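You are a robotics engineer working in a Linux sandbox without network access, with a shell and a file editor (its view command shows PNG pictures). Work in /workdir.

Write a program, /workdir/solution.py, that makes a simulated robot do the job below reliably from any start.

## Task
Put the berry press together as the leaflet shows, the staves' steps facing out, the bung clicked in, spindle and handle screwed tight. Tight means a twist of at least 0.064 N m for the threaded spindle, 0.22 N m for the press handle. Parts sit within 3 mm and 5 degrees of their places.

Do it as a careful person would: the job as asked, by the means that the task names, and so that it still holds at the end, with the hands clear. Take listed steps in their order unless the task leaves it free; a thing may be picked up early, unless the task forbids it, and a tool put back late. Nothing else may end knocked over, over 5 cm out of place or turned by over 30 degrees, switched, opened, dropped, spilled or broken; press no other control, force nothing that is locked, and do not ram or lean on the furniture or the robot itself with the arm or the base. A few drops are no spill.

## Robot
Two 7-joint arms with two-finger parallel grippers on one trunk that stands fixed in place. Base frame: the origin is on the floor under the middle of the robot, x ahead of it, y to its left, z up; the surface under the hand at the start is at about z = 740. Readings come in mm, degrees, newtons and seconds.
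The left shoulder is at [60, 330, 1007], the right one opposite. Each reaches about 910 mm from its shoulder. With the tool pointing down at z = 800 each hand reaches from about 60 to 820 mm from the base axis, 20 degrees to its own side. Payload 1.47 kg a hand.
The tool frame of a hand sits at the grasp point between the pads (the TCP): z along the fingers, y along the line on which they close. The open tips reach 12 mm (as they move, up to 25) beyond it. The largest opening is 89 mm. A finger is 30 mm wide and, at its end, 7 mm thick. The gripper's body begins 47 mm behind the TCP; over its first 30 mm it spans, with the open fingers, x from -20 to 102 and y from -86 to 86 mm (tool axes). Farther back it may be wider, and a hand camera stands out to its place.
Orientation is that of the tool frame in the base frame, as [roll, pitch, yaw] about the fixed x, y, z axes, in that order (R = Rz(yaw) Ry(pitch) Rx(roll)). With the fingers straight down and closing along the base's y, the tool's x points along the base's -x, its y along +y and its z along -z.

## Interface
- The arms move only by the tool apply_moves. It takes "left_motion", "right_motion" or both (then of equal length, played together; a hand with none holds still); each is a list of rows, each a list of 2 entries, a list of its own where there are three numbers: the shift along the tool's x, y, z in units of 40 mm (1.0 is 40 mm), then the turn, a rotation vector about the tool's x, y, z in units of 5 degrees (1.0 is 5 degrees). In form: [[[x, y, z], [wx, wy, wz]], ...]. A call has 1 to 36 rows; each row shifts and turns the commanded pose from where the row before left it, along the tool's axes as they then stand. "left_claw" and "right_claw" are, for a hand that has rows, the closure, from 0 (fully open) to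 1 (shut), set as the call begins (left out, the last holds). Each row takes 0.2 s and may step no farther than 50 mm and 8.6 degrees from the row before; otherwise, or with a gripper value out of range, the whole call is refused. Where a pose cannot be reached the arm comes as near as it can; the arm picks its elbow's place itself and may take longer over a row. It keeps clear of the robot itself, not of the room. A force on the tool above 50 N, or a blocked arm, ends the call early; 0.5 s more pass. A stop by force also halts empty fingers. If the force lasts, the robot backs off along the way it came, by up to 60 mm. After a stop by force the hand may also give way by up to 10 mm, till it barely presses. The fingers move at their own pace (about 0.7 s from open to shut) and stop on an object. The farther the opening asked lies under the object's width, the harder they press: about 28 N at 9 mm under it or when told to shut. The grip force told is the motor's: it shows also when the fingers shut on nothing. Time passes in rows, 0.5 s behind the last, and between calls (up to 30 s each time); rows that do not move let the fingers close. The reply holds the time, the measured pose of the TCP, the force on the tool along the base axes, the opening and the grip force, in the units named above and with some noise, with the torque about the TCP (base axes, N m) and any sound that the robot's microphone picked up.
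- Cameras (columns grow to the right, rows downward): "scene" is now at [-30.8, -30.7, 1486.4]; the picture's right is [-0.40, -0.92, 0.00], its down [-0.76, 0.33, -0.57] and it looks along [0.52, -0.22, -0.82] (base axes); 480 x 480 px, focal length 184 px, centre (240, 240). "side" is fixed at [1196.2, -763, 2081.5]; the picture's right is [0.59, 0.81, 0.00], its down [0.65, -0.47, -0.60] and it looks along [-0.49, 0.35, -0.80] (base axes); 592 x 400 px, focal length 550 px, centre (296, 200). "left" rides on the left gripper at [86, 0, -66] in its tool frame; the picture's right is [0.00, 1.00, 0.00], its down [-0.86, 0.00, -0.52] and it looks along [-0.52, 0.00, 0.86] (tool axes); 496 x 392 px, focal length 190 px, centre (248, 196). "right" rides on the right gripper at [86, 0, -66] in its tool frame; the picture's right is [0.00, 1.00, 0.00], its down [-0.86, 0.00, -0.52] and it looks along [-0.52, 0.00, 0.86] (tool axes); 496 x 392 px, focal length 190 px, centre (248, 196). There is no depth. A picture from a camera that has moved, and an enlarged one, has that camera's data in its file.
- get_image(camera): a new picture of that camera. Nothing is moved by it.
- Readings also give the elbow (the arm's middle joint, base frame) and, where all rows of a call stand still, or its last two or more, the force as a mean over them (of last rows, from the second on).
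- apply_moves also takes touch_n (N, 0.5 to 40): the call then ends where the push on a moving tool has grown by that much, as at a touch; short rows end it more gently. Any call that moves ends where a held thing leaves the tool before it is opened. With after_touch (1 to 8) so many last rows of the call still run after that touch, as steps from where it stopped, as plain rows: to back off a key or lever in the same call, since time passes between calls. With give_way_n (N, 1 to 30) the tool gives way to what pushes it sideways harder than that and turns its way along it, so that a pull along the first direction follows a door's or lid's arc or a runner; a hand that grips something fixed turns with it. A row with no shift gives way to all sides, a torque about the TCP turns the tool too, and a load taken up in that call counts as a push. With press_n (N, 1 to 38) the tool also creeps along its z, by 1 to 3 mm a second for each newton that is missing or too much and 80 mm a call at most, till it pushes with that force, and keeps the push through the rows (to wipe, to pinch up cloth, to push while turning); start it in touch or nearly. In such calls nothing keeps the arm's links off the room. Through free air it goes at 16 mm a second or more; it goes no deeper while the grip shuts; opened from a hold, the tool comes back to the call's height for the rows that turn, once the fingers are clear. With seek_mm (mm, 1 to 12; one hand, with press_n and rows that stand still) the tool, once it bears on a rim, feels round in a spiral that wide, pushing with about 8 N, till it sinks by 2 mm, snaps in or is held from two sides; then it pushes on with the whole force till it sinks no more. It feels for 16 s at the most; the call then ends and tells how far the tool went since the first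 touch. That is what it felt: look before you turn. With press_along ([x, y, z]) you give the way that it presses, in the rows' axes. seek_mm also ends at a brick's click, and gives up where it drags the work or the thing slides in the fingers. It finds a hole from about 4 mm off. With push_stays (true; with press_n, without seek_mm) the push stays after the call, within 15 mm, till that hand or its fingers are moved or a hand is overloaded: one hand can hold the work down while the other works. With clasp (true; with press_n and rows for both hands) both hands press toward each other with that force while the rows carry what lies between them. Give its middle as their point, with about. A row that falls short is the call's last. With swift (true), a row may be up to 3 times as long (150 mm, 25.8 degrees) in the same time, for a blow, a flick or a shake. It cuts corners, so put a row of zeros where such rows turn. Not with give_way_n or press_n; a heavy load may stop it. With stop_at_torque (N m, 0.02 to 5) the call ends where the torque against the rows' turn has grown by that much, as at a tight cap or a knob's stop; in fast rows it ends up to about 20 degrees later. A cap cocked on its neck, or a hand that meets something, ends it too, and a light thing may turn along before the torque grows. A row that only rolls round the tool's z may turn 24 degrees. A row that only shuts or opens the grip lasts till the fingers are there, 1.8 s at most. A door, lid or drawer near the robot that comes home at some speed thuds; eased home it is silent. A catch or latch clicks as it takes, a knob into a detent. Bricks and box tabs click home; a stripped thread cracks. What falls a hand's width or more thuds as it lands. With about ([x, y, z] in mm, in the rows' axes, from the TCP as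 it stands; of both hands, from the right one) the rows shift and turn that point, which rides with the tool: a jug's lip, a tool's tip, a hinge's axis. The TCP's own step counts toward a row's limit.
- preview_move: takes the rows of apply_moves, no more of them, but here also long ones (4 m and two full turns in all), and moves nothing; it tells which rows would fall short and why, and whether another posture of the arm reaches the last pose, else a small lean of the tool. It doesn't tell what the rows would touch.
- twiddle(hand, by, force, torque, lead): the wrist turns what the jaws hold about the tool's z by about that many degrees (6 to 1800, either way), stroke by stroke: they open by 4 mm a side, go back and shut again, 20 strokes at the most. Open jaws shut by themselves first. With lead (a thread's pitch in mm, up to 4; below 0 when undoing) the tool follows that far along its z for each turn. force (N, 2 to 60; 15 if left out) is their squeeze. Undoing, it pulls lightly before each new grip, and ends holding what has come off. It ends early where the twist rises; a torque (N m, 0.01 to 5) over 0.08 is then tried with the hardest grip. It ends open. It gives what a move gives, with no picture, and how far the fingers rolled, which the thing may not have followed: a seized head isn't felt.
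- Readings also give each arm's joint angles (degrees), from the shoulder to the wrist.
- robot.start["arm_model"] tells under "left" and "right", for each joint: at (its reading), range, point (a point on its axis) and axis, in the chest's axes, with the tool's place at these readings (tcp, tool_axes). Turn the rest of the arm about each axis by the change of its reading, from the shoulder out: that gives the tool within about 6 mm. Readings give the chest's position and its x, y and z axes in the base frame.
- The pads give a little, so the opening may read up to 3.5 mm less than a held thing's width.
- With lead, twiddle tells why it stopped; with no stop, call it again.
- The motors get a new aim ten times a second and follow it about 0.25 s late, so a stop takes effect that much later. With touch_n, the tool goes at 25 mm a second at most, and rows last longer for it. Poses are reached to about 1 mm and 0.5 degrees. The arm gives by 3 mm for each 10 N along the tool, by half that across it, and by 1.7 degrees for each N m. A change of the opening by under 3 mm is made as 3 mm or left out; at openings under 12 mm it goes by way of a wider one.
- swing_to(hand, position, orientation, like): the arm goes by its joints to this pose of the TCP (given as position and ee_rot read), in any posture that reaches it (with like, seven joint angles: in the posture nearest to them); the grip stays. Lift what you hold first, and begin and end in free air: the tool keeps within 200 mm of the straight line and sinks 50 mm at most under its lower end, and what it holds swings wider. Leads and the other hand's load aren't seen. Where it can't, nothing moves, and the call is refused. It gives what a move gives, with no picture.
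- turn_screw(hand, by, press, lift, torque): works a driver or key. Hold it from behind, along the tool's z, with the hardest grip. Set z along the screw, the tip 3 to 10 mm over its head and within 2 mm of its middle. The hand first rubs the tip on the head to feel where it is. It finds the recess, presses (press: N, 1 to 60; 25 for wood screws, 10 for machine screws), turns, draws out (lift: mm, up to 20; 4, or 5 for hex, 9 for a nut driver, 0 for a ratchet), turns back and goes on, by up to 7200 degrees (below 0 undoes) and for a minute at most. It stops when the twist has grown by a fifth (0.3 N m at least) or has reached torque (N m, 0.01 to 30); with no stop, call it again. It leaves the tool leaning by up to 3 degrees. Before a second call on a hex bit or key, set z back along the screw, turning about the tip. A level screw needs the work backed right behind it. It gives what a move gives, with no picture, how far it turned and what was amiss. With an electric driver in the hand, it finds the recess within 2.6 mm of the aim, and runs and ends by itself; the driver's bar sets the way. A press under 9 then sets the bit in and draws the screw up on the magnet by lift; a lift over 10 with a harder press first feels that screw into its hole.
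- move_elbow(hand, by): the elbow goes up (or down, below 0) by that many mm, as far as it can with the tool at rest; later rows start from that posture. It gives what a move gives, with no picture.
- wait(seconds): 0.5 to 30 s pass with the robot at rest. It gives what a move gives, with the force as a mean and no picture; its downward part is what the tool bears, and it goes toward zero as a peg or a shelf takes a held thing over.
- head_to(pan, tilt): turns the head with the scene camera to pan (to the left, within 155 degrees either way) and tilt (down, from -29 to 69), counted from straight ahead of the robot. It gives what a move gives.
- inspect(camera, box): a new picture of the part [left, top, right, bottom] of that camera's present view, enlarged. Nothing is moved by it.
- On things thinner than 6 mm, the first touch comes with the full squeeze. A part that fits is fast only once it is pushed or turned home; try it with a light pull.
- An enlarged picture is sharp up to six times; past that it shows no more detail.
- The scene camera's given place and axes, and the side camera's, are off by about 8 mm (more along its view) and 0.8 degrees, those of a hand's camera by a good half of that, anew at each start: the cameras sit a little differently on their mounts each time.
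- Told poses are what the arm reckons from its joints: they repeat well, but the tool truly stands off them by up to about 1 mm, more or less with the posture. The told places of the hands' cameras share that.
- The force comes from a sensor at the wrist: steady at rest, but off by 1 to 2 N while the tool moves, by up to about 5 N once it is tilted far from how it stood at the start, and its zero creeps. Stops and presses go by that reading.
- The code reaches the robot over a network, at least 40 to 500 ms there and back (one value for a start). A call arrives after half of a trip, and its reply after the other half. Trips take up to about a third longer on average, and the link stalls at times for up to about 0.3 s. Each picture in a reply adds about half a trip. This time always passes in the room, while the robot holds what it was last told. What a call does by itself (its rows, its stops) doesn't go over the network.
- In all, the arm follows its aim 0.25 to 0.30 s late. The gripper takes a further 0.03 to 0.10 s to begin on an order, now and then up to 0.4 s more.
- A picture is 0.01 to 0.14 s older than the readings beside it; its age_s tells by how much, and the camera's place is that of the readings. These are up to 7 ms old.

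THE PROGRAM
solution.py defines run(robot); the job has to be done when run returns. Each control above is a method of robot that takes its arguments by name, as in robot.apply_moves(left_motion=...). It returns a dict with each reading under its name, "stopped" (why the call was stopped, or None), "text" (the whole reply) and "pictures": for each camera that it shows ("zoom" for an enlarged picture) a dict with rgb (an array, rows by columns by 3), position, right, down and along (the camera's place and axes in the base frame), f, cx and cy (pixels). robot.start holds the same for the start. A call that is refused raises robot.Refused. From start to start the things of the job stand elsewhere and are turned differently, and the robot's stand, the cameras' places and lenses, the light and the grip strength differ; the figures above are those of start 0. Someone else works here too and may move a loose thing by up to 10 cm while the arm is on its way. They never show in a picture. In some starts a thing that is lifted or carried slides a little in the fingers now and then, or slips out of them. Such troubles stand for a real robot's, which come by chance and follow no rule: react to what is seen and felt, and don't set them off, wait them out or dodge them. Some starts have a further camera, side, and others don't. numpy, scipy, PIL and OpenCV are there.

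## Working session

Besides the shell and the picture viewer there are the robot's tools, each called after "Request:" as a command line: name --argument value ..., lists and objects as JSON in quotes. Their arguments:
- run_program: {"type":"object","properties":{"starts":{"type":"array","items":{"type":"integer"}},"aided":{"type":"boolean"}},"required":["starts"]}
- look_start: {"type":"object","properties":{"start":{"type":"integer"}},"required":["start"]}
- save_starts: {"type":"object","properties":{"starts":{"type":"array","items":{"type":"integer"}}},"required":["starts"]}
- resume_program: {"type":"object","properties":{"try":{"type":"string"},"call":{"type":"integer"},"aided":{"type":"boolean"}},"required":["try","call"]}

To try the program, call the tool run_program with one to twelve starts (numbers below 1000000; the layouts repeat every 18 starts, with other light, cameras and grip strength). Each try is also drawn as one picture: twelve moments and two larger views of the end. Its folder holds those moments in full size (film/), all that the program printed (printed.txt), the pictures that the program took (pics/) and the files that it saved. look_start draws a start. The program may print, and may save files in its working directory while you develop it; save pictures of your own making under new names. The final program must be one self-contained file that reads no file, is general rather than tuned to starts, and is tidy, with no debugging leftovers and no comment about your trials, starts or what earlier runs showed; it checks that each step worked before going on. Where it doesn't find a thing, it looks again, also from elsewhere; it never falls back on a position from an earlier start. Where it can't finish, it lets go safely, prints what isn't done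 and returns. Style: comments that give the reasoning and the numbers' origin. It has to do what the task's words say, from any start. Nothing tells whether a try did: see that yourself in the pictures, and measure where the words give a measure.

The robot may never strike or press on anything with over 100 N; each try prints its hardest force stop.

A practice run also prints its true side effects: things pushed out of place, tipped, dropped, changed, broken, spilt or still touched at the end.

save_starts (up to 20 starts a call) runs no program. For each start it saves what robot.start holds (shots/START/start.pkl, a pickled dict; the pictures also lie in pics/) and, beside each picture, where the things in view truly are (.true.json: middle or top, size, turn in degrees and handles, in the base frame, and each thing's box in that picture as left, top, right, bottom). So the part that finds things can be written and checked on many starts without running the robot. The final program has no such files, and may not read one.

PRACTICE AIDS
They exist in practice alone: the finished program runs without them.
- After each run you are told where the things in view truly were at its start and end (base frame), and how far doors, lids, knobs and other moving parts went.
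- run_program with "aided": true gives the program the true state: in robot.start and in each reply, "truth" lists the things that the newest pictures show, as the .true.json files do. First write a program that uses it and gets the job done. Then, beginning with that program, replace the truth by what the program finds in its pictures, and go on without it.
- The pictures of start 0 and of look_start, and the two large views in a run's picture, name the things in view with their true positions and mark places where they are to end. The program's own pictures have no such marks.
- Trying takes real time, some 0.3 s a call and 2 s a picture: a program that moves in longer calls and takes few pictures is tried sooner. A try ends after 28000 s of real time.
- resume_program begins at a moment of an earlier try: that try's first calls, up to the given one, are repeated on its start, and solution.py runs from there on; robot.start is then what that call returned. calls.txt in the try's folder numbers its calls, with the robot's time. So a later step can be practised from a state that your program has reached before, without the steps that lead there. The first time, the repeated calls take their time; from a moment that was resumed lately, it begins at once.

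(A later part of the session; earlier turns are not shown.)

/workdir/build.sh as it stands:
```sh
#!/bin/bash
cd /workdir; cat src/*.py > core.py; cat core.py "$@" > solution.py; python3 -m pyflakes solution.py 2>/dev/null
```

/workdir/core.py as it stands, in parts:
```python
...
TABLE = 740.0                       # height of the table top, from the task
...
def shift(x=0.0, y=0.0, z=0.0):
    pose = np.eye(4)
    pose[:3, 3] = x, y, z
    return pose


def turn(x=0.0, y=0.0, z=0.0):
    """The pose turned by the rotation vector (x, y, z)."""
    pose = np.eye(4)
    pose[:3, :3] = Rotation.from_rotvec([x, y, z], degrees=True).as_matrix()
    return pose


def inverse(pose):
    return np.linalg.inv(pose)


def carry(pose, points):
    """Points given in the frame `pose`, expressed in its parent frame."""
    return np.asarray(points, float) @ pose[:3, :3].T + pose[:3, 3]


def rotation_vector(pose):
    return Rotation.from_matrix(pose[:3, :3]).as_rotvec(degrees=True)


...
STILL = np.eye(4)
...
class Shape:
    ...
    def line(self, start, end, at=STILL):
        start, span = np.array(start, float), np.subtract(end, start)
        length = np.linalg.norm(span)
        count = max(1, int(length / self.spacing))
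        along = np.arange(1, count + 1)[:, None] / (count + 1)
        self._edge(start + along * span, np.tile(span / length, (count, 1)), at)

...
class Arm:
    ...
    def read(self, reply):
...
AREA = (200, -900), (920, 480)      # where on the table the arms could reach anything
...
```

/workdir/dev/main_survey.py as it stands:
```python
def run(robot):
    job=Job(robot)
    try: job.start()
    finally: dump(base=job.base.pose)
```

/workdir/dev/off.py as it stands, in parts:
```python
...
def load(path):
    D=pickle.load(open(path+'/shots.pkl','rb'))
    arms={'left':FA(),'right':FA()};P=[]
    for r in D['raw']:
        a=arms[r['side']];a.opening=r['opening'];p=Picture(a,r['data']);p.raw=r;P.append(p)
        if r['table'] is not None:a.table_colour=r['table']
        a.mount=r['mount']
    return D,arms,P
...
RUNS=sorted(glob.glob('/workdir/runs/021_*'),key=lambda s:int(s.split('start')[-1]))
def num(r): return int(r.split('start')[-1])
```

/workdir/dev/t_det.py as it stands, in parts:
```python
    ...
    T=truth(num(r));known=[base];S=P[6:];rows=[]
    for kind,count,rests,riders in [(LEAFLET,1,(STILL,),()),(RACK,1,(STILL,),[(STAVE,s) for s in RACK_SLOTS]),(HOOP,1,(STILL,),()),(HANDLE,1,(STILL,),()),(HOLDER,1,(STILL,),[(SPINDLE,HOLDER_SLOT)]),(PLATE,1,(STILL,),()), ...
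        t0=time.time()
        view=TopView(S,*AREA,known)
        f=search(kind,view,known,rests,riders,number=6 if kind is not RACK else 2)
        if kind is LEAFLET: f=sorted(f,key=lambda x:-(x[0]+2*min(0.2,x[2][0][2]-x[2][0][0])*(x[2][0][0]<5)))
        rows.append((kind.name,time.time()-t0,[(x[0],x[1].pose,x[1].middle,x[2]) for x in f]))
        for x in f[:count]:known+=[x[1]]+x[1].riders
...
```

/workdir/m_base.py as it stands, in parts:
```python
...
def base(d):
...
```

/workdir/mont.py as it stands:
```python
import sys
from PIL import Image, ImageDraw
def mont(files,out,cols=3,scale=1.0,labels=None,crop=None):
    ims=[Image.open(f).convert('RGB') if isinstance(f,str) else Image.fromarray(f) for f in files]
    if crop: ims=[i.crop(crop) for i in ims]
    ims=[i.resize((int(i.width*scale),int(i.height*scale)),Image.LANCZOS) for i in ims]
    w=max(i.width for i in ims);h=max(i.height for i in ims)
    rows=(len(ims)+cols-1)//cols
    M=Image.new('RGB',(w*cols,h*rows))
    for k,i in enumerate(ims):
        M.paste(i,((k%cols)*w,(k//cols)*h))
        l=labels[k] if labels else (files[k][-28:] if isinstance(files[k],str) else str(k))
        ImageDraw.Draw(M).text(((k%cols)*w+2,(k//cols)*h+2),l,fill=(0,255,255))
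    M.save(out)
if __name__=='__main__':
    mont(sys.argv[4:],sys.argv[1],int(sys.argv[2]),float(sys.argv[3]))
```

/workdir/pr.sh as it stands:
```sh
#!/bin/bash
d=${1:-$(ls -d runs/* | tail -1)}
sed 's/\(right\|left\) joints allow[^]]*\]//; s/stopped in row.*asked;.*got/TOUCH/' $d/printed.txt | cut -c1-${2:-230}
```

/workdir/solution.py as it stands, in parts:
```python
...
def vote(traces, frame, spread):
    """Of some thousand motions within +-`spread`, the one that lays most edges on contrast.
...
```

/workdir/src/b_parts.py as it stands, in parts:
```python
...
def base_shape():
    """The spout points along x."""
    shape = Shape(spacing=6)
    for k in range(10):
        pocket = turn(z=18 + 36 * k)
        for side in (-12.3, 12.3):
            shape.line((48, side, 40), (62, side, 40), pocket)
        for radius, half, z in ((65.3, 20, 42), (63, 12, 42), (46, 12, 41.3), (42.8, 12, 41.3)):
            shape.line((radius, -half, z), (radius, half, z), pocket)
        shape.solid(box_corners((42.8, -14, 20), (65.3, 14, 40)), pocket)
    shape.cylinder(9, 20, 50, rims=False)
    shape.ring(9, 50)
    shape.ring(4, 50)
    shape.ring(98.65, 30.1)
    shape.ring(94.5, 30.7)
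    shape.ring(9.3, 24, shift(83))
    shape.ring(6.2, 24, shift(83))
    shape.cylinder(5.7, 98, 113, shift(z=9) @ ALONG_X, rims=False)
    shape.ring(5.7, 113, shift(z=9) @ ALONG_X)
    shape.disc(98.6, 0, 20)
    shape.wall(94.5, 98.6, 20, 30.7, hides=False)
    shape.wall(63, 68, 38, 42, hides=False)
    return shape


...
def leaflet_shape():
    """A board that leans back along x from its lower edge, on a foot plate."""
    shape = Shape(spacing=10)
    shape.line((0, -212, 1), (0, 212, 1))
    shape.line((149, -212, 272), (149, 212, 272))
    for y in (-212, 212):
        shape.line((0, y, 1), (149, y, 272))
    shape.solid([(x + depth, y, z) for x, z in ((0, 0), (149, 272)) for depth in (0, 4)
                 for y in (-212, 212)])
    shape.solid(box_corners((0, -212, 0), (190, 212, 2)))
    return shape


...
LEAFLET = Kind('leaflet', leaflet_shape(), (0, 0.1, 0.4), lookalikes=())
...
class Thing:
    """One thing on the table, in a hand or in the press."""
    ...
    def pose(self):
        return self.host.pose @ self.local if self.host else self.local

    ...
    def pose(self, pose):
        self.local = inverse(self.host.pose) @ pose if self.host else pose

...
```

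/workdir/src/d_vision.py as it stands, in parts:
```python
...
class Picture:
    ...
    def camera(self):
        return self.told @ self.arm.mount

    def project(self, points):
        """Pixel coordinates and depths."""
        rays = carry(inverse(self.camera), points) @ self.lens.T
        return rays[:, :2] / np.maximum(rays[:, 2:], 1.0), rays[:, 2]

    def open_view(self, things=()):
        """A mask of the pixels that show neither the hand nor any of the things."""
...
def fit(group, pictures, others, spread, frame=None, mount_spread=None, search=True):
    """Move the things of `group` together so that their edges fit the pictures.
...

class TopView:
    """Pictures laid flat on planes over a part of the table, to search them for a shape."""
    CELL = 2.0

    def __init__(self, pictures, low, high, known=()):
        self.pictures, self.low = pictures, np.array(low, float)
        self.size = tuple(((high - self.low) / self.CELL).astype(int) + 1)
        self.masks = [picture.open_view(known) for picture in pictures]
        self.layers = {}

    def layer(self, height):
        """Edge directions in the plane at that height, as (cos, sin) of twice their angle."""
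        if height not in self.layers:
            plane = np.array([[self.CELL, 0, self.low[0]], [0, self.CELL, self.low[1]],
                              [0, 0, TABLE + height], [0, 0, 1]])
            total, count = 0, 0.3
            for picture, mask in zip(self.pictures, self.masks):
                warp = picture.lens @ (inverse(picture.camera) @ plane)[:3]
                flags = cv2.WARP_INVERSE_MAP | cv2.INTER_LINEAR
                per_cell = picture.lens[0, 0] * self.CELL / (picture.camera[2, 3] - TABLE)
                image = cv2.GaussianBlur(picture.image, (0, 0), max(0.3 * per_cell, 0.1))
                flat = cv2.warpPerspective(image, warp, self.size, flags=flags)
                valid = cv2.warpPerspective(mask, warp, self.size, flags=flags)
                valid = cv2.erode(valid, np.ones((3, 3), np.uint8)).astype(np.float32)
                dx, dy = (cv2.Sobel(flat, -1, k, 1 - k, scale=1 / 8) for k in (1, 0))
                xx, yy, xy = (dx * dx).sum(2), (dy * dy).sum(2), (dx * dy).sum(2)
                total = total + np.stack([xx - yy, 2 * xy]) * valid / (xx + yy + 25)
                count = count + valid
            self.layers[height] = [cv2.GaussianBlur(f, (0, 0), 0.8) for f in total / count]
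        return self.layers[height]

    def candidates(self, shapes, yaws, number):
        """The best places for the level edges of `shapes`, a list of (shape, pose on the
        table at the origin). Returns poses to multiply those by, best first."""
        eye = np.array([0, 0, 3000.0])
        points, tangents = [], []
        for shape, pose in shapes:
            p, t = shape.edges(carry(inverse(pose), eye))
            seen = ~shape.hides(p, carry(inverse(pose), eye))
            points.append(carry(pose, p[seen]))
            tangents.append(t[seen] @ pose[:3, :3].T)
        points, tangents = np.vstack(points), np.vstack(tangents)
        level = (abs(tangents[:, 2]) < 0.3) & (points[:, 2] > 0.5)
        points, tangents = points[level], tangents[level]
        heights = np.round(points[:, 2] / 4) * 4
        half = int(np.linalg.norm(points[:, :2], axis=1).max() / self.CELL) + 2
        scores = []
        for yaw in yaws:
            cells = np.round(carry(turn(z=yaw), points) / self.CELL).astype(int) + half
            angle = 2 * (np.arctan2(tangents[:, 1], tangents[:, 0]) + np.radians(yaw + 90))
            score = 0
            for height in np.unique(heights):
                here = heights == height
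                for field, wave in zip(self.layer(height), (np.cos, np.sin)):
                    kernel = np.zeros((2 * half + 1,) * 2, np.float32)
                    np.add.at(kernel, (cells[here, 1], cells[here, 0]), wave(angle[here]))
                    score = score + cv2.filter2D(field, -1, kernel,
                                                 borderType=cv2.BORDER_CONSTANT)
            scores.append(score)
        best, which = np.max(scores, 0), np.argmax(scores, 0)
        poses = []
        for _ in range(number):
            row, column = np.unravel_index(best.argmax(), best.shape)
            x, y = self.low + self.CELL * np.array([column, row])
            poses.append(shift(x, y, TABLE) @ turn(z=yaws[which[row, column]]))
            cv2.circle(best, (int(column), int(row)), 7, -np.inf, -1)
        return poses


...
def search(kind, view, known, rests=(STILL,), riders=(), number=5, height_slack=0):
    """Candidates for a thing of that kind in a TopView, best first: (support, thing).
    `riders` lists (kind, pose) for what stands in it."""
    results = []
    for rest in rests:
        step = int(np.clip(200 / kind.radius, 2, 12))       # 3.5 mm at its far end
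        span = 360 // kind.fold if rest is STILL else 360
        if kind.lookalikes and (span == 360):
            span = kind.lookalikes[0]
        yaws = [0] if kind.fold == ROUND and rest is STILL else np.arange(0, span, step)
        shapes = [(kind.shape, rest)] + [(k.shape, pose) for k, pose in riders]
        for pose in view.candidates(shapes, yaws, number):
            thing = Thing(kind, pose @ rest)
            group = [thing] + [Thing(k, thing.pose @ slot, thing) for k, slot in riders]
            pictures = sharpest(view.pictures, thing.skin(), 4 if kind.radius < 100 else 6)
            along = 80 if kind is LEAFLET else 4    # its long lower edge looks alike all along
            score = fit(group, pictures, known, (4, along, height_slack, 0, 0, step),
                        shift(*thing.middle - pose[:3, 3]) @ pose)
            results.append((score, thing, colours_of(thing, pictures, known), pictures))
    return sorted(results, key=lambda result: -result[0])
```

View /workdir/m.png

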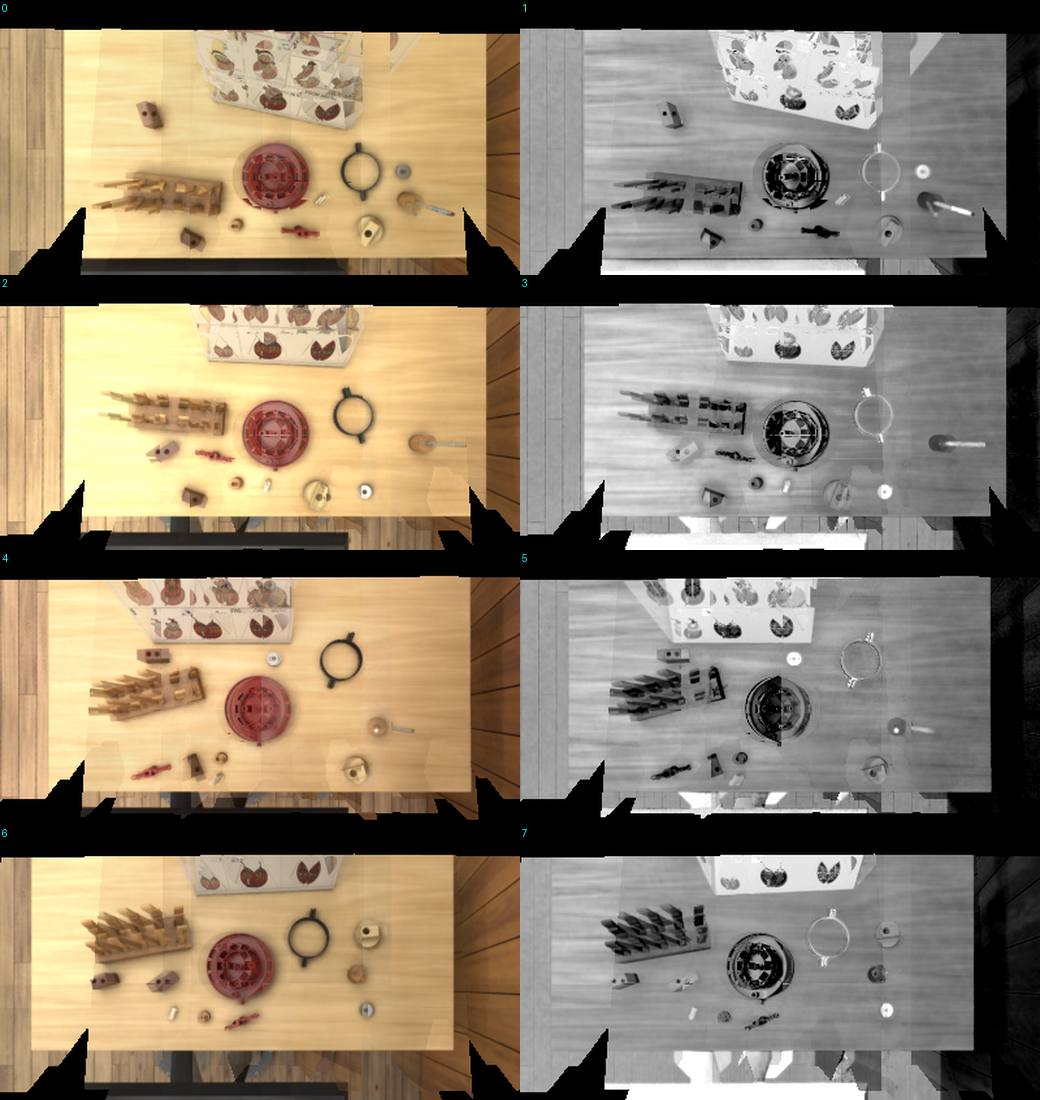

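```bash
cd /workdir && python3 - <<'EOF'
s=open('src/d_vision.py').read()
old=s[s.index('class TopView'):s.index('    def candidates(')]
new='''class TopView:
    """Pictures laid flat on planes over a part of the table, to search them for a shape."""
    CELL = 2.0

    def __init__(self, pictures, low, high, known=()):
        self.pictures, self.low = pictures, np.array(low, float)
        self.size = tuple(((high - self.low) / self.CELL).astype(int) + 1)
        self.masks = [picture.open_view(known) for picture in pictures]
        self.images = []
        for picture in pictures:    # smoothed down to the cells' size
            per_cell = picture.lens[0, 0] * self.CELL / (picture.camera[2, 3] - TABLE)
            self.images.append(cv2.GaussianBlur(picture.image, (0, 0), max(0.3 * per_cell, 0.1)))
        self.layers = {}

    def place(self, row, column, yaw):
        return shift(*self.low + self.CELL * np.array([column, row]), TABLE) @ turn(z=yaw)

    def flattened(self, height):
        """Each picture as it falls on the plane at that height, and where it does."""
        plane = np.array([[self.CELL, 0, self.low[0]], [0, self.CELL, self.low[1]],
                          [0, 0, TABLE + height], [0, 0, 1]])
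        flags = cv2.WARP_INVERSE_MAP | cv2.INTER_LINEAR
        for picture, image, mask in zip(self.pictures, self.images, self.masks):
            warp = picture.lens @ (inverse(picture.camera) @ plane)[:3]
            valid = cv2.warpPerspective(mask, warp, self.size, flags=flags)
            yield (cv2.warpPerspective(image, warp, self.size, flags=flags),
                   cv2.erode(valid, np.ones((3, 3), np.uint8)).astype(np.float32))

    def colours(self):
        """The table's plane, as logarithms over the table's colour; 0 where it is unseen."""
        total, count = 0, 1e-3
        for picture, (flat, valid) in zip(self.pictures, self.flattened(0)):
            colours = 2 * np.log(flat.clip(1) / 16) - picture.arm.table_colour
            total, count = total + colours * valid[..., None], count + valid[..., None]
        return total / count

    def layer(self, height):
        """Edge directions in the plane at that height, as (cos, sin) of twice their angle."""
        if height not in self.layers:
            total, count = 0, 0.3
            for flat, valid in self.flattened(height):
                dx, dy = (cv2.Sobel(flat, -1, k, 1 - k, scale=1 / 8) for k in (1, 0))
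                xx, yy, xy = (np.einsum('ijk,ijk->ij', a, b)
                              for a, b in ((dx, dx), (dy, dy), (dx, dy)))
                total = total + np.stack([xx - yy, 2 * xy]) * (valid / (xx + yy + 25))
                count = count + valid
            self.layers[height] = [cv2.GaussianBlur(f, (0, 0), 0.8) for f in total / count]
        return self.layers[height]

    def table_edges(self, inside):
        """The table's corners: around the point `inside`, the nearest lines along which it
        gets darker by a sixth. The robot stands square to the table."""
        brightness, corners = self.colours().mean(2), []
        for profiles, low, start in zip((brightness, brightness.T), self.low, inside):
            rise = np.median(profiles[:, 6:] - profiles[:, :-6], axis=0)
            places = low + self.CELL * (np.arange(len(rise)) + 3)
            corners.append((max(places[(rise > 0.17) & (places < start)], default=places[0]),
                            min(places[(rise < -0.17) & (places > start)], default=places[-1])))
        return np.transpose(corners)

    def leaflet(self):
        """The pose of the leaflet's lower edge, and how well it shows, up to 1.

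        Its print would mislead the edge search, but its paper is plain to see: the ratio of
        blue to red is some 40 % above the wood's."""
        colours = self.colours()
        paper = np.clip((colours[..., 2] - colours[..., 0] - 0.1) / 0.2, 0, 1).astype(np.float32)
        cells = self.CELL * np.mgrid[-130:131, -130:131]
        best = (0, None)
        for yaw in np.arange(-60, 61, 1.5):
            back, along = np.tensordot(turn(z=-yaw)[:2, :2], cells[::-1], 1)
            behind = (abs(back - 12) < 12) & (abs(along) < 212)
            around = (abs(back) < 24) & (abs(along) < 250) & ~behind
            kernel = ((1.0 * behind - around) / behind.sum()).astype(np.float32)
            score = cv2.filter2D(paper, -1, kernel, borderType=cv2.BORDER_CONSTANT)
            if score.max() > best[0]:
                best = score.max(), self.place(*np.unravel_index(score.argmax(), score.shape), yaw)
        return best

'''
s=s.replace(old,new)
s=s.replace('''            x, y = self.low + self.CELL * np.array([column, row])
            poses.append(shift(x, y, TABLE) @ turn(z=yaws[which[row, column]]))
''','''            poses.append(self.place(row, column, yaws[which[row, column]]))
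''')
s=s.replace('''            along = 80 if kind is LEAFLET else 4    # its long lower edge looks alike all along
            score = fit(group, pictures, known, (4, along, height_slack, 0, 0, step),
                        shift(*thing.middle - pose[:3, 3]) @ pose)
''','''            score = fit(group, pictures, known, (4, 4, height_slack, 0, 0, step))
''')
open('src/d_vision.py','w').write(s)
s=open('src/b_parts.py').read()
s=s.replace('''    shape.line((0, -212, 1), (0, 212, 1))
    shape.line((149, -212, 272), (149, 212, 272))
    for y in (-212, 212):
        shape.line((0, y, 1), (149, y, 272))
''','')
open('src/b_parts.py','w').write(s)
s=open('dev/t_det.py').read()
s=s.replace("[(LEAFLET,1,(STILL,),()),","[").replace("    for kind,count","""    t0=time.time();area=TopView(S,*AREA).table_edges(base.pose[:2,3]);sc,pose=TopView(S,*area).leaflet();known.append(Thing(LEAFLET,pose))
    print(num(r),(area-base.pose[:2,3]).ravel(),round(sc,2),pose[:2,3],rotation_vector(pose)[2],time.time()-t0)
    from mont import mont
    im=[S[i].raw['data']['rgb'].copy() for i in (0,10)]
    for k,i in enumerate((0,10)):
        cv2.polylines(im[k],[S[i].project(carry(pose,[(75,212,136),(0,212,0),(0,-212,0),(75,-212,136)]))[0].astype(np.int32)],False,(0,255,0),1)
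    mont(im,'lf%02d.png'%num(r),2,0.5)
    for kind,count""").replace("TopView(S,*AREA,known)","TopView(S,*area,known)")
s=s.replace("        if kind is LEAFLET: f=sorted(f,key=lambda x:-(x[0]+2*min(0.2,x[2][0][2]-x[2][0][0])*(x[2][0][0]<5)))\n","")
open('dev/t_det.py','w').write(s)
s=open('dev/t_det2.py').read().replace('range(10)','range(9)')
open('dev/t_det2.py','w').write(s)
EOF
./build.sh; cd dev && export OMP_NUM_THREADS=1 OPENBLAS_NUM_THREADS=1 && time (python3 t_det.py 1 2 3 5 6 & python3 t_det.py 7 8 9 12 13; wait)
cat > t_det2.py <<'EOF'
from off import *
R={num(r):pickle.load(open('det%d.pkl'%num(r),'rb'))[0] for r in RUNS}
for k in range(9):
    name=R[1][k][0];cnt=2 if name=='block' else 1
    tr=[x for rows in R.values() for x in rows[k][2][:cnt]]
    fa=[[x for x in rows[k][2][cnt:] if min(np.linalg.norm(x[2]-y[2]) for y in rows[k][2][:cnt])>40][:1] for rows in R.values()]
    d=np.array([x[3][0]-x[3][1] for x in tr]);f=lambda d:np.c_[d.mean(1),d[:,2]-d[:,0]]
    print(name,round(R[1][k][1],1),'true',np.array([x[0] for x in tr]),'\n   false',np.array([x[0][0] if x else 0 for x in fa]),'\n   bright',f(d)[:,0],'\n   blue',f(d)[:,1])
    if name=='bung':
        for n,rows in R.items(): print(n,' | '.join('%.2f %s %s'%(x[0],x[2][:2].round(),f((x[3][0]-x[3][1])[None])[0]) for x in rows[k][2][:3]))
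EOF
python3 t_det2.py; python3 ../mont.py ../m.png 2 1 lf*.png
```

```text
7 [-248.8  -641.73  399.2   624.27] 0.8 [ 710. -214.] 0.0 1.724189281463623
8 [-249.04 -644.69  400.96  643.31] 0.71 [708. -84.] 0.0 1.1464297771453857
9 [-249.57 -642.72  358.43  623.28] 0.84 [ 788. -216.] 3.0000000000000004 1.357473611831665
12 [-248.88 -642.93  359.12  643.07] 0.6 [760. -96.] -9.0 1.3172547817230225
13 [-248.75 -643.88  459.25  644.12] 0.73 [ 678. -170.] -4.500000000000001 1.0643281936645508
1 [-248.7  -641.51  459.3   646.49] 0.66 [ 640. -266.] -12.000000000000002 2.0218722820281982
2 [-249.28 -642.77  358.72  643.23] 0.78 [ 732. -324.] -1.5 1.2982280254364014
3 [-249.82 -641.82  408.18  646.18] 0.64 [ 722. -256.] -3.0000000000000004 1.4374656677246094
5 [-249.06 -593.06  408.94  644.94] 0.77 [ 714. -262.] -6.000000000000002 1.3826889991760254
6 [-249.4  -642.61  294.6   623.39] 0.87 [ 812. -252.] 0.0 0.8852460384368896
rack 10.4 true [0.76 0.7  0.79 0.77 0.65 0.64 0.67 0.44 0.86 0.66] 
   false [0.64 0.35 0.67 0.62 0.36 0.53 0.54 0.35 0.7  0.55] 
   bright [-0.36 -0.63 -0.35 -0.37 -0.67 -0.54 -0.46 -0.18 -0.48 -0.18] 
   blue [-0.18 -0.29 -0.08 -0.1  -0.3  -0.22 -0.21 -0.07 -0.15 -0.06]
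hoop 3.1 true [0.73 0.71 0.76 0.7  0.64 0.68 0.58 0.66 0.7  0.68] 
   false [0 0 0 0 0 0 0 0 0 0] 
   bright [-0.98 -1.2  -0.99 -0.97 -1.19 -1.17 -1.27 -1.1  -1.41 -1.14] 
   blue [ 0.04  0.02  0.1   0.15  0.14  0.08 -0.03  0.03  0.1   0.13]
handle 2.9 true [0.85 0.88 0.81 0.79 0.75 0.87 0.87 0.77 0.88 0.81] 
   false [0.42 0.35 0.37 0.4  0.35 0.4  0.38 0.39 0.42 0.36] 
   bright [-0.69 -0.68 -0.66 -0.62 -0.56 -0.7  -0.62 -0.56 -0.66 -0.78] 
   blue [-0.44 -0.44 -0.42 -0.29 -0.26 -0.38 -0.4  -0.27 -0.37 -0.54]
spindle holder 0.7 true [0.78 0.82 0.83 0.8  0.73 0.82 0.68 0.77 0.77 0.75] 
   false [0.38 0.4  0.43 0.37 0.34 0.42 0.33 0.43 0.38 0.38] 
   bright [-0.33 -0.32 -0.32 -0.29 -0.33 -0.34 -0.29 -0.37 -0.33 -0.35] 
   blue [-0.19 -0.18 -0.13 -0.16 -0.12 -0.19 -0.12 -0.16 -0.16 -0.18]
plate 2.3 true [0.79 0.76 0.78 0.75 0.66 0.75 0.61 0.7  0.78 0.69] 
   false [0.43 0.44 0.51 0.43 0.43 0.46 0.47 0.44 0.45 0.48] 
   bright [-0.01 -0.16 -0.18 -0.13 -0.08 -0.02 -0.17 -0.09 -0.12 -0.08] 
   blue [ 0.02 -0.04 -0.04 -0.04  0.    0.02 -0.05 -0.01  0.01 -0.02]
block 1.3 true [0.71 0.65 0.87 0.85 0.83 0.77 0.87 0.8  0.84 0.71 0.92 0.87 0.9  0.86 0.81 0.79 0.9  0.87 0.92 0.84] 
   false [0.26 0.   0.   0.28 0.   0.31 0.32 0.35 0.   0.  ] 
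   bright [-1.11 -0.61 -0.86 -0.5  -0.33 -0.94 -0.65 -0.59 -0.91 -0.52 -0.59 -0.57 -0.76 -0.83 -0.63 -0.62 -0.67 -0.5  -0.95 -0.85] 
   blue [-0.39 -0.1  -0.23 -0.14  0.01 -0.28 -0.23 -0.18 -0.16 -0.05 -0.2  -0.21 -0.22 -0.29 -0.18 -0.07 -0.16 -0.07 -0.35 -0.29]
washer 0.4 true [0.84 0.83 0.78 0.8  0.72 0.8  0.77 0.82 0.84 0.71] 
   false [0.48 0.52 0.43 0.45 0.5  0.46 0.48 0.5  0.6  0.51] 
   bright [-0.24 -0.19 -0.21 -0.34 -0.35 -0.32 -0.13 -0.2  -0.3  -0.43] 
   blue [0.18 0.27 0.32 0.17 0.24 0.18 0.29 0.28 0.21 0.12]
bung stand 0.4 true [0.73 0.87 0.78 0.8  0.68 0.87 0.81 0.69 0.87 0.83] 
   false [0.5  0.43 0.47 0.53 0.45 0.52 0.49 0.46 0.58 0.51] 
   bright [-0.34 -0.44 -0.31 -0.38 -0.32 -0.39 -0.49 -0.34 -0.48 -0.49] 
   blue [-0.16 -0.14 -0.26 -0.16 -0.13 -0.18 -0.22 -0.13 -0.12 -0.2 ]
bung 1.9 true [0.54 0.58 0.68 0.7  0.48 0.61 0.54 0.48 0.61 0.56] 
   false [0.41 0.44 0.47 0.42 0.4  0.31 0.35 0.41 0.34 0.44] 
   bright [ 0.05  0.03 -0.05  0.03  0.02 -0.01  0.01  0.02 -0.05 -0.  ] 
   blue [0.15 0.15 0.05 0.11 0.11 0.12 0.14 0.14 0.11 0.13]
1 0.54 [ 383. -386.] [0.05 0.15] | 0.41 [363. -98.] [-0.19 -0.03] | 0.39 [ 464. -571.] [-0.25  0.05]
2 0.58 [332. -54.] [0.03 0.15] | 0.44 [ 360. -251.] [-0.08 -0.02] | 0.44 [ 360. -310.] [-0.14 -0.04]
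3 0.68 [ 350. -224.] [-0.05  0.05] | 0.47 [ 468. -350.] [-0.22  0.01] | 0.45 [ 560. -549.] [-0.23  0.09]
5 0.70 [465.  -7.] [0.03 0.11] | 0.42 [ 494. -410.] [-0.24 -0.03] | 0.42 [455. -18.] [-0.08 -0.01]
6 0.48 [ 403. -148.] [0.02 0.11] | 0.47 [ 405. -154.] [-0.09  0.08] | 0.40 [477. 196.] [-0.24 -0.03]
7 0.61 [ 325. -159.] [-0.01  0.12] | 0.42 [ 320. -142.] [0.15 0.04] | 0.41 [ 339. -160.] [-0.13  0.  ]
8 0.54 [293. -75.] [0.01 0.14] | 0.35 [282. -66.] [0.08 0.04] | 0.35 [583. 266.] [0.03 0.04]
9 0.48 [418.  66.] [0.02 0.14] | 0.42 [415.  53.] [-0.16  0.01] | 0.41 [578. 159.] [-0.11 -0.01]
12 0.61 [495.  46.] [-0.05  0.11] | 0.45 [496.  33.] [-0.17  0.02] | 0.44 [497.  33.] [-0.16  0.03]
13 0.56 [552. -47.] [-0.    0.13] | 0.44 [ 483. -441.] [-0.19  0.04] | 0.42 [553. -62.] [-0.16 -0.01]
real	2m11.315s
user	4m13.778s
sys	0m4.688s
```

View /workdir/m.png

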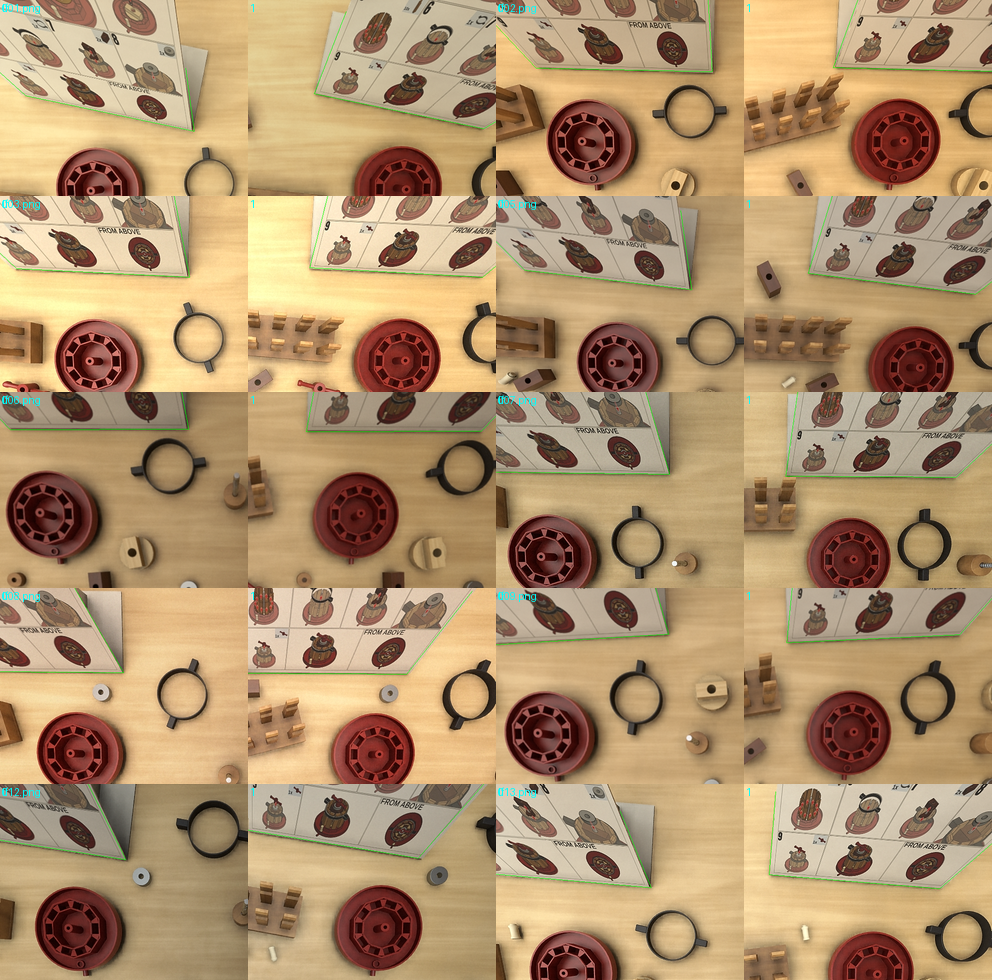

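```bash
cd /workdir
cat lib0.py | cut -c1-220; for r in 009 012 016 019; do echo "--- $r"; python3 - <<EOF
s=open('runs/${r}_start0/solution.py').read()
print(s[s.rindex('def run('):][:1900])
EOF
done; ./pr.sh runs/012_start0 330 | head -30
```

```text
import numpy as np, pickle
from scipy.spatial.transform import Rotation as Rot
def Rz(d): return Rot.from_euler('z',d,degrees=True).as_matrix()
def Ry(d): return Rot.from_euler('y',d,degrees=True).as_matrix()
def Rx(d): return Rot.from_euler('x',d,degrees=True).as_matrix()
DOWN=np.diag([-1.,1,-1])
def down(yaw=0,tilt=0): return Rz(yaw)@DOWN@Ry(tilt)
CAMP=np.array([86.,0,-66])
CAMR=np.array([[0,1,0],[-.8556,0,-.5176],[-.5176,0,.8556]]).T
SHOTS=[]
class Arm:
    def __init__(s,robot,side):
        s.r=robot;s.side=side;s.take(robot.start);s.tilt=0
        j7=robot.start[side+'_joint angles'][6]
        y=np.degrees(np.arctan2(-s.mR[0,1],s.mR[1,1]))
        want=s.az(s.mp)+180+(j7 if side=='left' else -j7)
        s.yaw=y+360*round((want-y)/360)
    def az(s,p): return np.degrees(np.arctan2(p[1]-(330 if s.side=='left' else -330),p[0]-60))
    def take(s,rep):
        s.rep=rep
        s.mp=np.array(rep[s.side+'_position'],float);s.mR=Rot.from_euler('xyz',rep[s.side+'_ee_rot'],degrees=True).as_matrix()
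        s.f=np.array(rep[s.side+'_force']);s.w=rep[s.side+'_gripper_width']
    def call(s,rows,claw=None,**kw):
        for i in range(0,len(rows),36):
            a={s.side+'_motion':rows[i:i+36]}
            if claw is not None:a[s.side+'_claw']=claw
            rep=s.r.apply_moves(**a,**kw);s.take(rep)
            if rep['stopped']:break
        return rep
    def go(s,p,yaw=None,tilt=None,claw=None,step=45,astep=8,quiet=False,**kw):
        p=np.array(p,float);yaw=s.yaw if yaw is None else yaw;tilt=s.tilt if tilt is None else tilt
        n=max(1,int(np.ceil(max(np.linalg.norm(p-s.mp)/step,np.hypot(yaw-s.yaw,tilt-s.tilt)/astep))))
        rows=[];pk,Rk=s.mp,s.mR
        for k in range(1,n+1):
            q=s.mp+(p-s.mp)*k/n;Q=down(s.yaw+(yaw-s.yaw)*k/n,s.tilt+(tilt-s.tilt)*k/n)
            rv=Rot.from_matrix(Rk.T@Q).as_rotvec(degrees=True)
            rv*=min(1,8.5/max(1e-9,np.linalg.norm(rv)))
            rows.append([(Rk.T@(q-pk)/40).tolist(),(rv/5).tolist()]);pk,Rk=q,Rk@Rot.from_rotvec(rv,degrees=True).as_matrix()
        rep=s.call(rows,claw,**kw);s.yaw,s.tilt=yaw,tilt
        if not quiet: print(s.side[0],p.round(1),round(yaw),round(tilt),'err',(s.mp-p).round(1),Rot.from_matrix(s.mR@down(yaw,tilt).T).as_rotvec(degrees=True).round(1),'f',s.f,'w',s.w,rep['stopped'],np.round(rep[s.side+'
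        return rep
    def zoom(s,P,radius,tag=''):
        q=(s.mR@CAMR).T@(np.array(P)-s.mp-s.mR@CAMP);u=248+190*q[0]/q[2];v=196+190*q[1]/q[2]
        h=min(196,max(33,190*radius/q[2]));w=h*496/392
        u=np.clip(u,w,496-w);v=np.clip(v,h,392-h)
        rep=s.r.inspect(camera=s.side,box=[int(round(u-w)),int(round(v-h)),int(round(u+w)),int(round(v+h))])
        SHOTS.append(dict(rep['pictures']['zoom'],tag=tag,side=s.side,tcp=s.mp,R=s.mR,w=s.w,truth=rep.get('truth')))
        return rep
    def view(s,P,yaw,tilt,dist,radius,tag='',off=0):
        R=down(yaw,tilt);d=R@CAMR@np.array([0,-np.sin(np.radians(off)),np.cos(np.radians(off))])
        s.go(np.array(P)-d*dist-R@CAMP,yaw,tilt)
        return s.zoom(P,radius,tag)
def dump(): pickle.dump(SHOTS,open('shots.pkl','wb'))
def say(rep,a):
    ex=[l for l in rep['text'].split('\n') if not l.startswith(('time','left_','right_','chest','head pan','right joints','left joints'))]
    print('   ',a.mp,'f',a.f,'t',rep[a.side+'_torque'],'w',a.w,rep[a.side+'_gripper_force'],' | '.join(ex)[:420])
def grip(a,w):
    rep=a.call([[[0,0,0],[0,0,0]]],claw=float(np.clip(1-w/88.8,0,1)));say(rep,a);return rep
def exact(a,p,yaw=None,tilt=None,**kw):
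    a.go(p,yaw,tilt,quiet=True,**kw)
    for _ in range(2):
        if np.linalg.norm(a.mp-p)>.5: a.go(p,quiet=True)
    print('   exact err',(a.mp-p).round(1))
def touch(a,dz,n=4,step=3,**kw):
    rep=a.go(a.mp+[0,0,-dz],step=step,touch_n=n,quiet=True,**kw);say(rep,a);return rep
def press(a,n,rows=5,**kw):
    rep=a.call([[[0,0,0],[0,0,0]]]*rows,press_n=n,**kw);say(rep,a);return rep
def up(a,dz,**kw): return a.go(a.mp+[0,0,dz],quiet=True,**kw)
def U(d): return np.array([np.cos(np.radians(d)),np.sin(np.radians(d)),0])
Z=np.array([0,0,1.])
def tr(rep,name): print('   truth',[(t['centre'],t['yaw'],t['tilt']) for t in rep.get('truth') or [] if name in t['name']])
--- 009
def run(robot):
    R=Arm(robot,'right')
    print(robot.preview_move(right_motion=[[[0,0,-2],[0,0,0]],[[-12,0,0],[0,0,0]],[[0,0,0],[0,0,40]]])['text'][:900])
    press(R,5)
    for k in range(6):
        rep=robot.twiddle(hand='right',by=360,force=20,torque=0.08,lead=2);R.take(rep);say(rep,R)
        tr(R.zoom(B+60*Z,40,'spindle'),'spindle')
        if 'twist' in rep['text']: break
    dump()

--- 012
def run(robot):
    R=Arm(robot,'right')
    press(R,5)
    rep=R.call([[[0,0,0],[0,0,4]]]*9,press_n=5,stop_at_torque=0.15);say(rep,R)
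    grip(R,38);up(R,16.0)
    for k in range(12):
        rep=robot.twiddle(hand='right',by=720,force=20,torque=0.28,lead=1.75);R.take(rep);say(rep,R)
        if 'stopped' in rep['text']: break
    R.zoom(B+140*Z,60,'handle')
    grip(R,0)
    for k in range(40):
        rep=R.call([[[0,0,0],[0,0,.4]]]+[[[0,0,0],[0,0,0]]]*2);print(k,rep['right_torque'][2],rep['right_ee_rot'][2],'crack' in rep['text'],end='; ')
        if 'crack' in rep['text']:break
    dump()

--- 016
def run(robot):
    R=Arm(robot,'right')
    p0=R.mp.copy();print(p0,R.yaw)
    exact(R,p0+[-.3,1.2,0])
    x,y=p0[:2]+[-.3,1.2]
    for z in (880,872,866.5):
        rep=R.go([x,y,z],step=3,quiet=True);say(rep,R)
    rep=R.zoom(B+120*Z,100,'hoop');tr(rep,'hoop')
    grip(R,28);up(R,75)
    rep=R.zoom(B+120*Z,100,'hoop');tr(rep,'hoop');tr(rep,'stave')
    R.go([B[0],B[1]-78,740+160+25],quiet=True)
    exact(R,[B[0],B[1]-78,740+99.5+2+25.3+5]);grip(R,0)
    rep=R.zoom(B+120*Z,100,'hoop');tr(rep,'hoop')
    for k in range(6):
        rep=R.go([B[0],B[1]-78,R.mp[2]-1.8],step=3,quiet=True);say(rep,R)
        rep=R.zoom(B+120*Z,100,'hoop');tr(rep,'hoop')
        if R.f[2]>12:break
    grip(R,28);up(R,75)
    rep=R.zoom(B+120*Z,100,'hoop');tr(rep,'hoop');tr(rep,'stave')
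    dump()

--- 019
def run(robot):
    R=Arm(robot,'right')
    seat=B+81.7*U(BY)+22*Z
    dz=51.6
    print(R.mp)
    R.go([seat[0],seat[1],R.mp[2]-3],quiet=True,step=1);say(R.rep,R);print('peg end',R.mp[2]-dz-740)
    grip(R,30);up(R,60)
    def views(tag):
        R.view(seat+12*Z,90,-10,170,30,tag)
        R.view(seat+12*Z,270,-10,170,30,tag)
        R.go(seat+(32+25+25)*Z,180,0,quiet=True)
    views('before')
    grip(R,0);exact(R,seat+(32+24.7+8)*Z)
    touch(R,15,2,1);print('head top',R.mp[2]-24.7-740)
    for n in (6,10,14,18,22,26,30):
        rep=press(R,n,rows=3);print(n,'head top',R.mp[2]-24.7-740)
    up(R,60);print(R.rep['text'][-100:]);grip(R,60)
    views('after')
    grip(R,30);exact(R,seat+(32-10+25.3)*Z);grip(R,0)
    for k in range(8):
        rep=R.go([seat[0],seat[1],R.mp[2]+1.5+k],quiet=True,step=2);say(rep,R)
        if 'pop' in rep['text']:break
    dump()

    [ 454.9 -249.7  925.1] f [ 2.1 -1.   1.6] t [-0.05, 0.0, 0.02] w 28.1 27.6 
    [ 454.3 -249.8  923.3] f [ 0.7 -0.2 -0.6] t [-0.04, 0.0, 0.04] w 28.1 28.5 right hand out of reach, approached as far as the arm can: row 8 (row 8: joint 7 at its end (1 is at the shoulder); short by 0.0 mm and 2.0 degrees) | 
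    [ 454.5 -250.3  922.1] f [ 0.4  0.  -0.4] t [-0.01, 0.04, 0.0] w 38.4 0.1 
    [ 454.5 -249.7  930.7] f [0.5 0.3 0. ] t [-0.05, 0.06, 0.01] w 42.0 0.1 fingers rolled: 720.0 | strokes: 6
    [ 454.7 -249.4  922.8] f [ 0.3  0.2 -0.4] t [-0.05, 0.04, 0.02] w 42.0 0.1 fingers rolled: 720.0 | strokes: 6
    [ 454.5 -249.8  920. ] f [ 0.3  0.2 -0.5] t [-0.04, 0.04, 0.01] w 41.6 0.0 fingers rolled: 220.0 | strokes: 4 | stopped: the twist at the wrist rose to the torque asked for
    [ 454.5 -249.8  920. ] f [ 0.2  0.2 -0.4] t [-0.02, 0.06, 0.02] w 26.0 28.1 
0 0.35 30.6 False; 1 0.44 28.6 False; 2 0.41 26.4 False; 3 0.4 24.5 False; 4 0.38 22.5 False; 5 0.36 20.4 False; 6 0.34 18.4 False; 7 0.33 16.4 False; 8 0.33 14.4 False; 9 0.3 12.4 False; 10 0.29 10.3 False; 11 0.27 8.2 False; 12 0.24 6.1 False; 13 0.23 4.2 False; 14 0.2 2.2 False; 15 0.17 0.1 False; 16 0.16 -1.9 False; 17 0.13 
```

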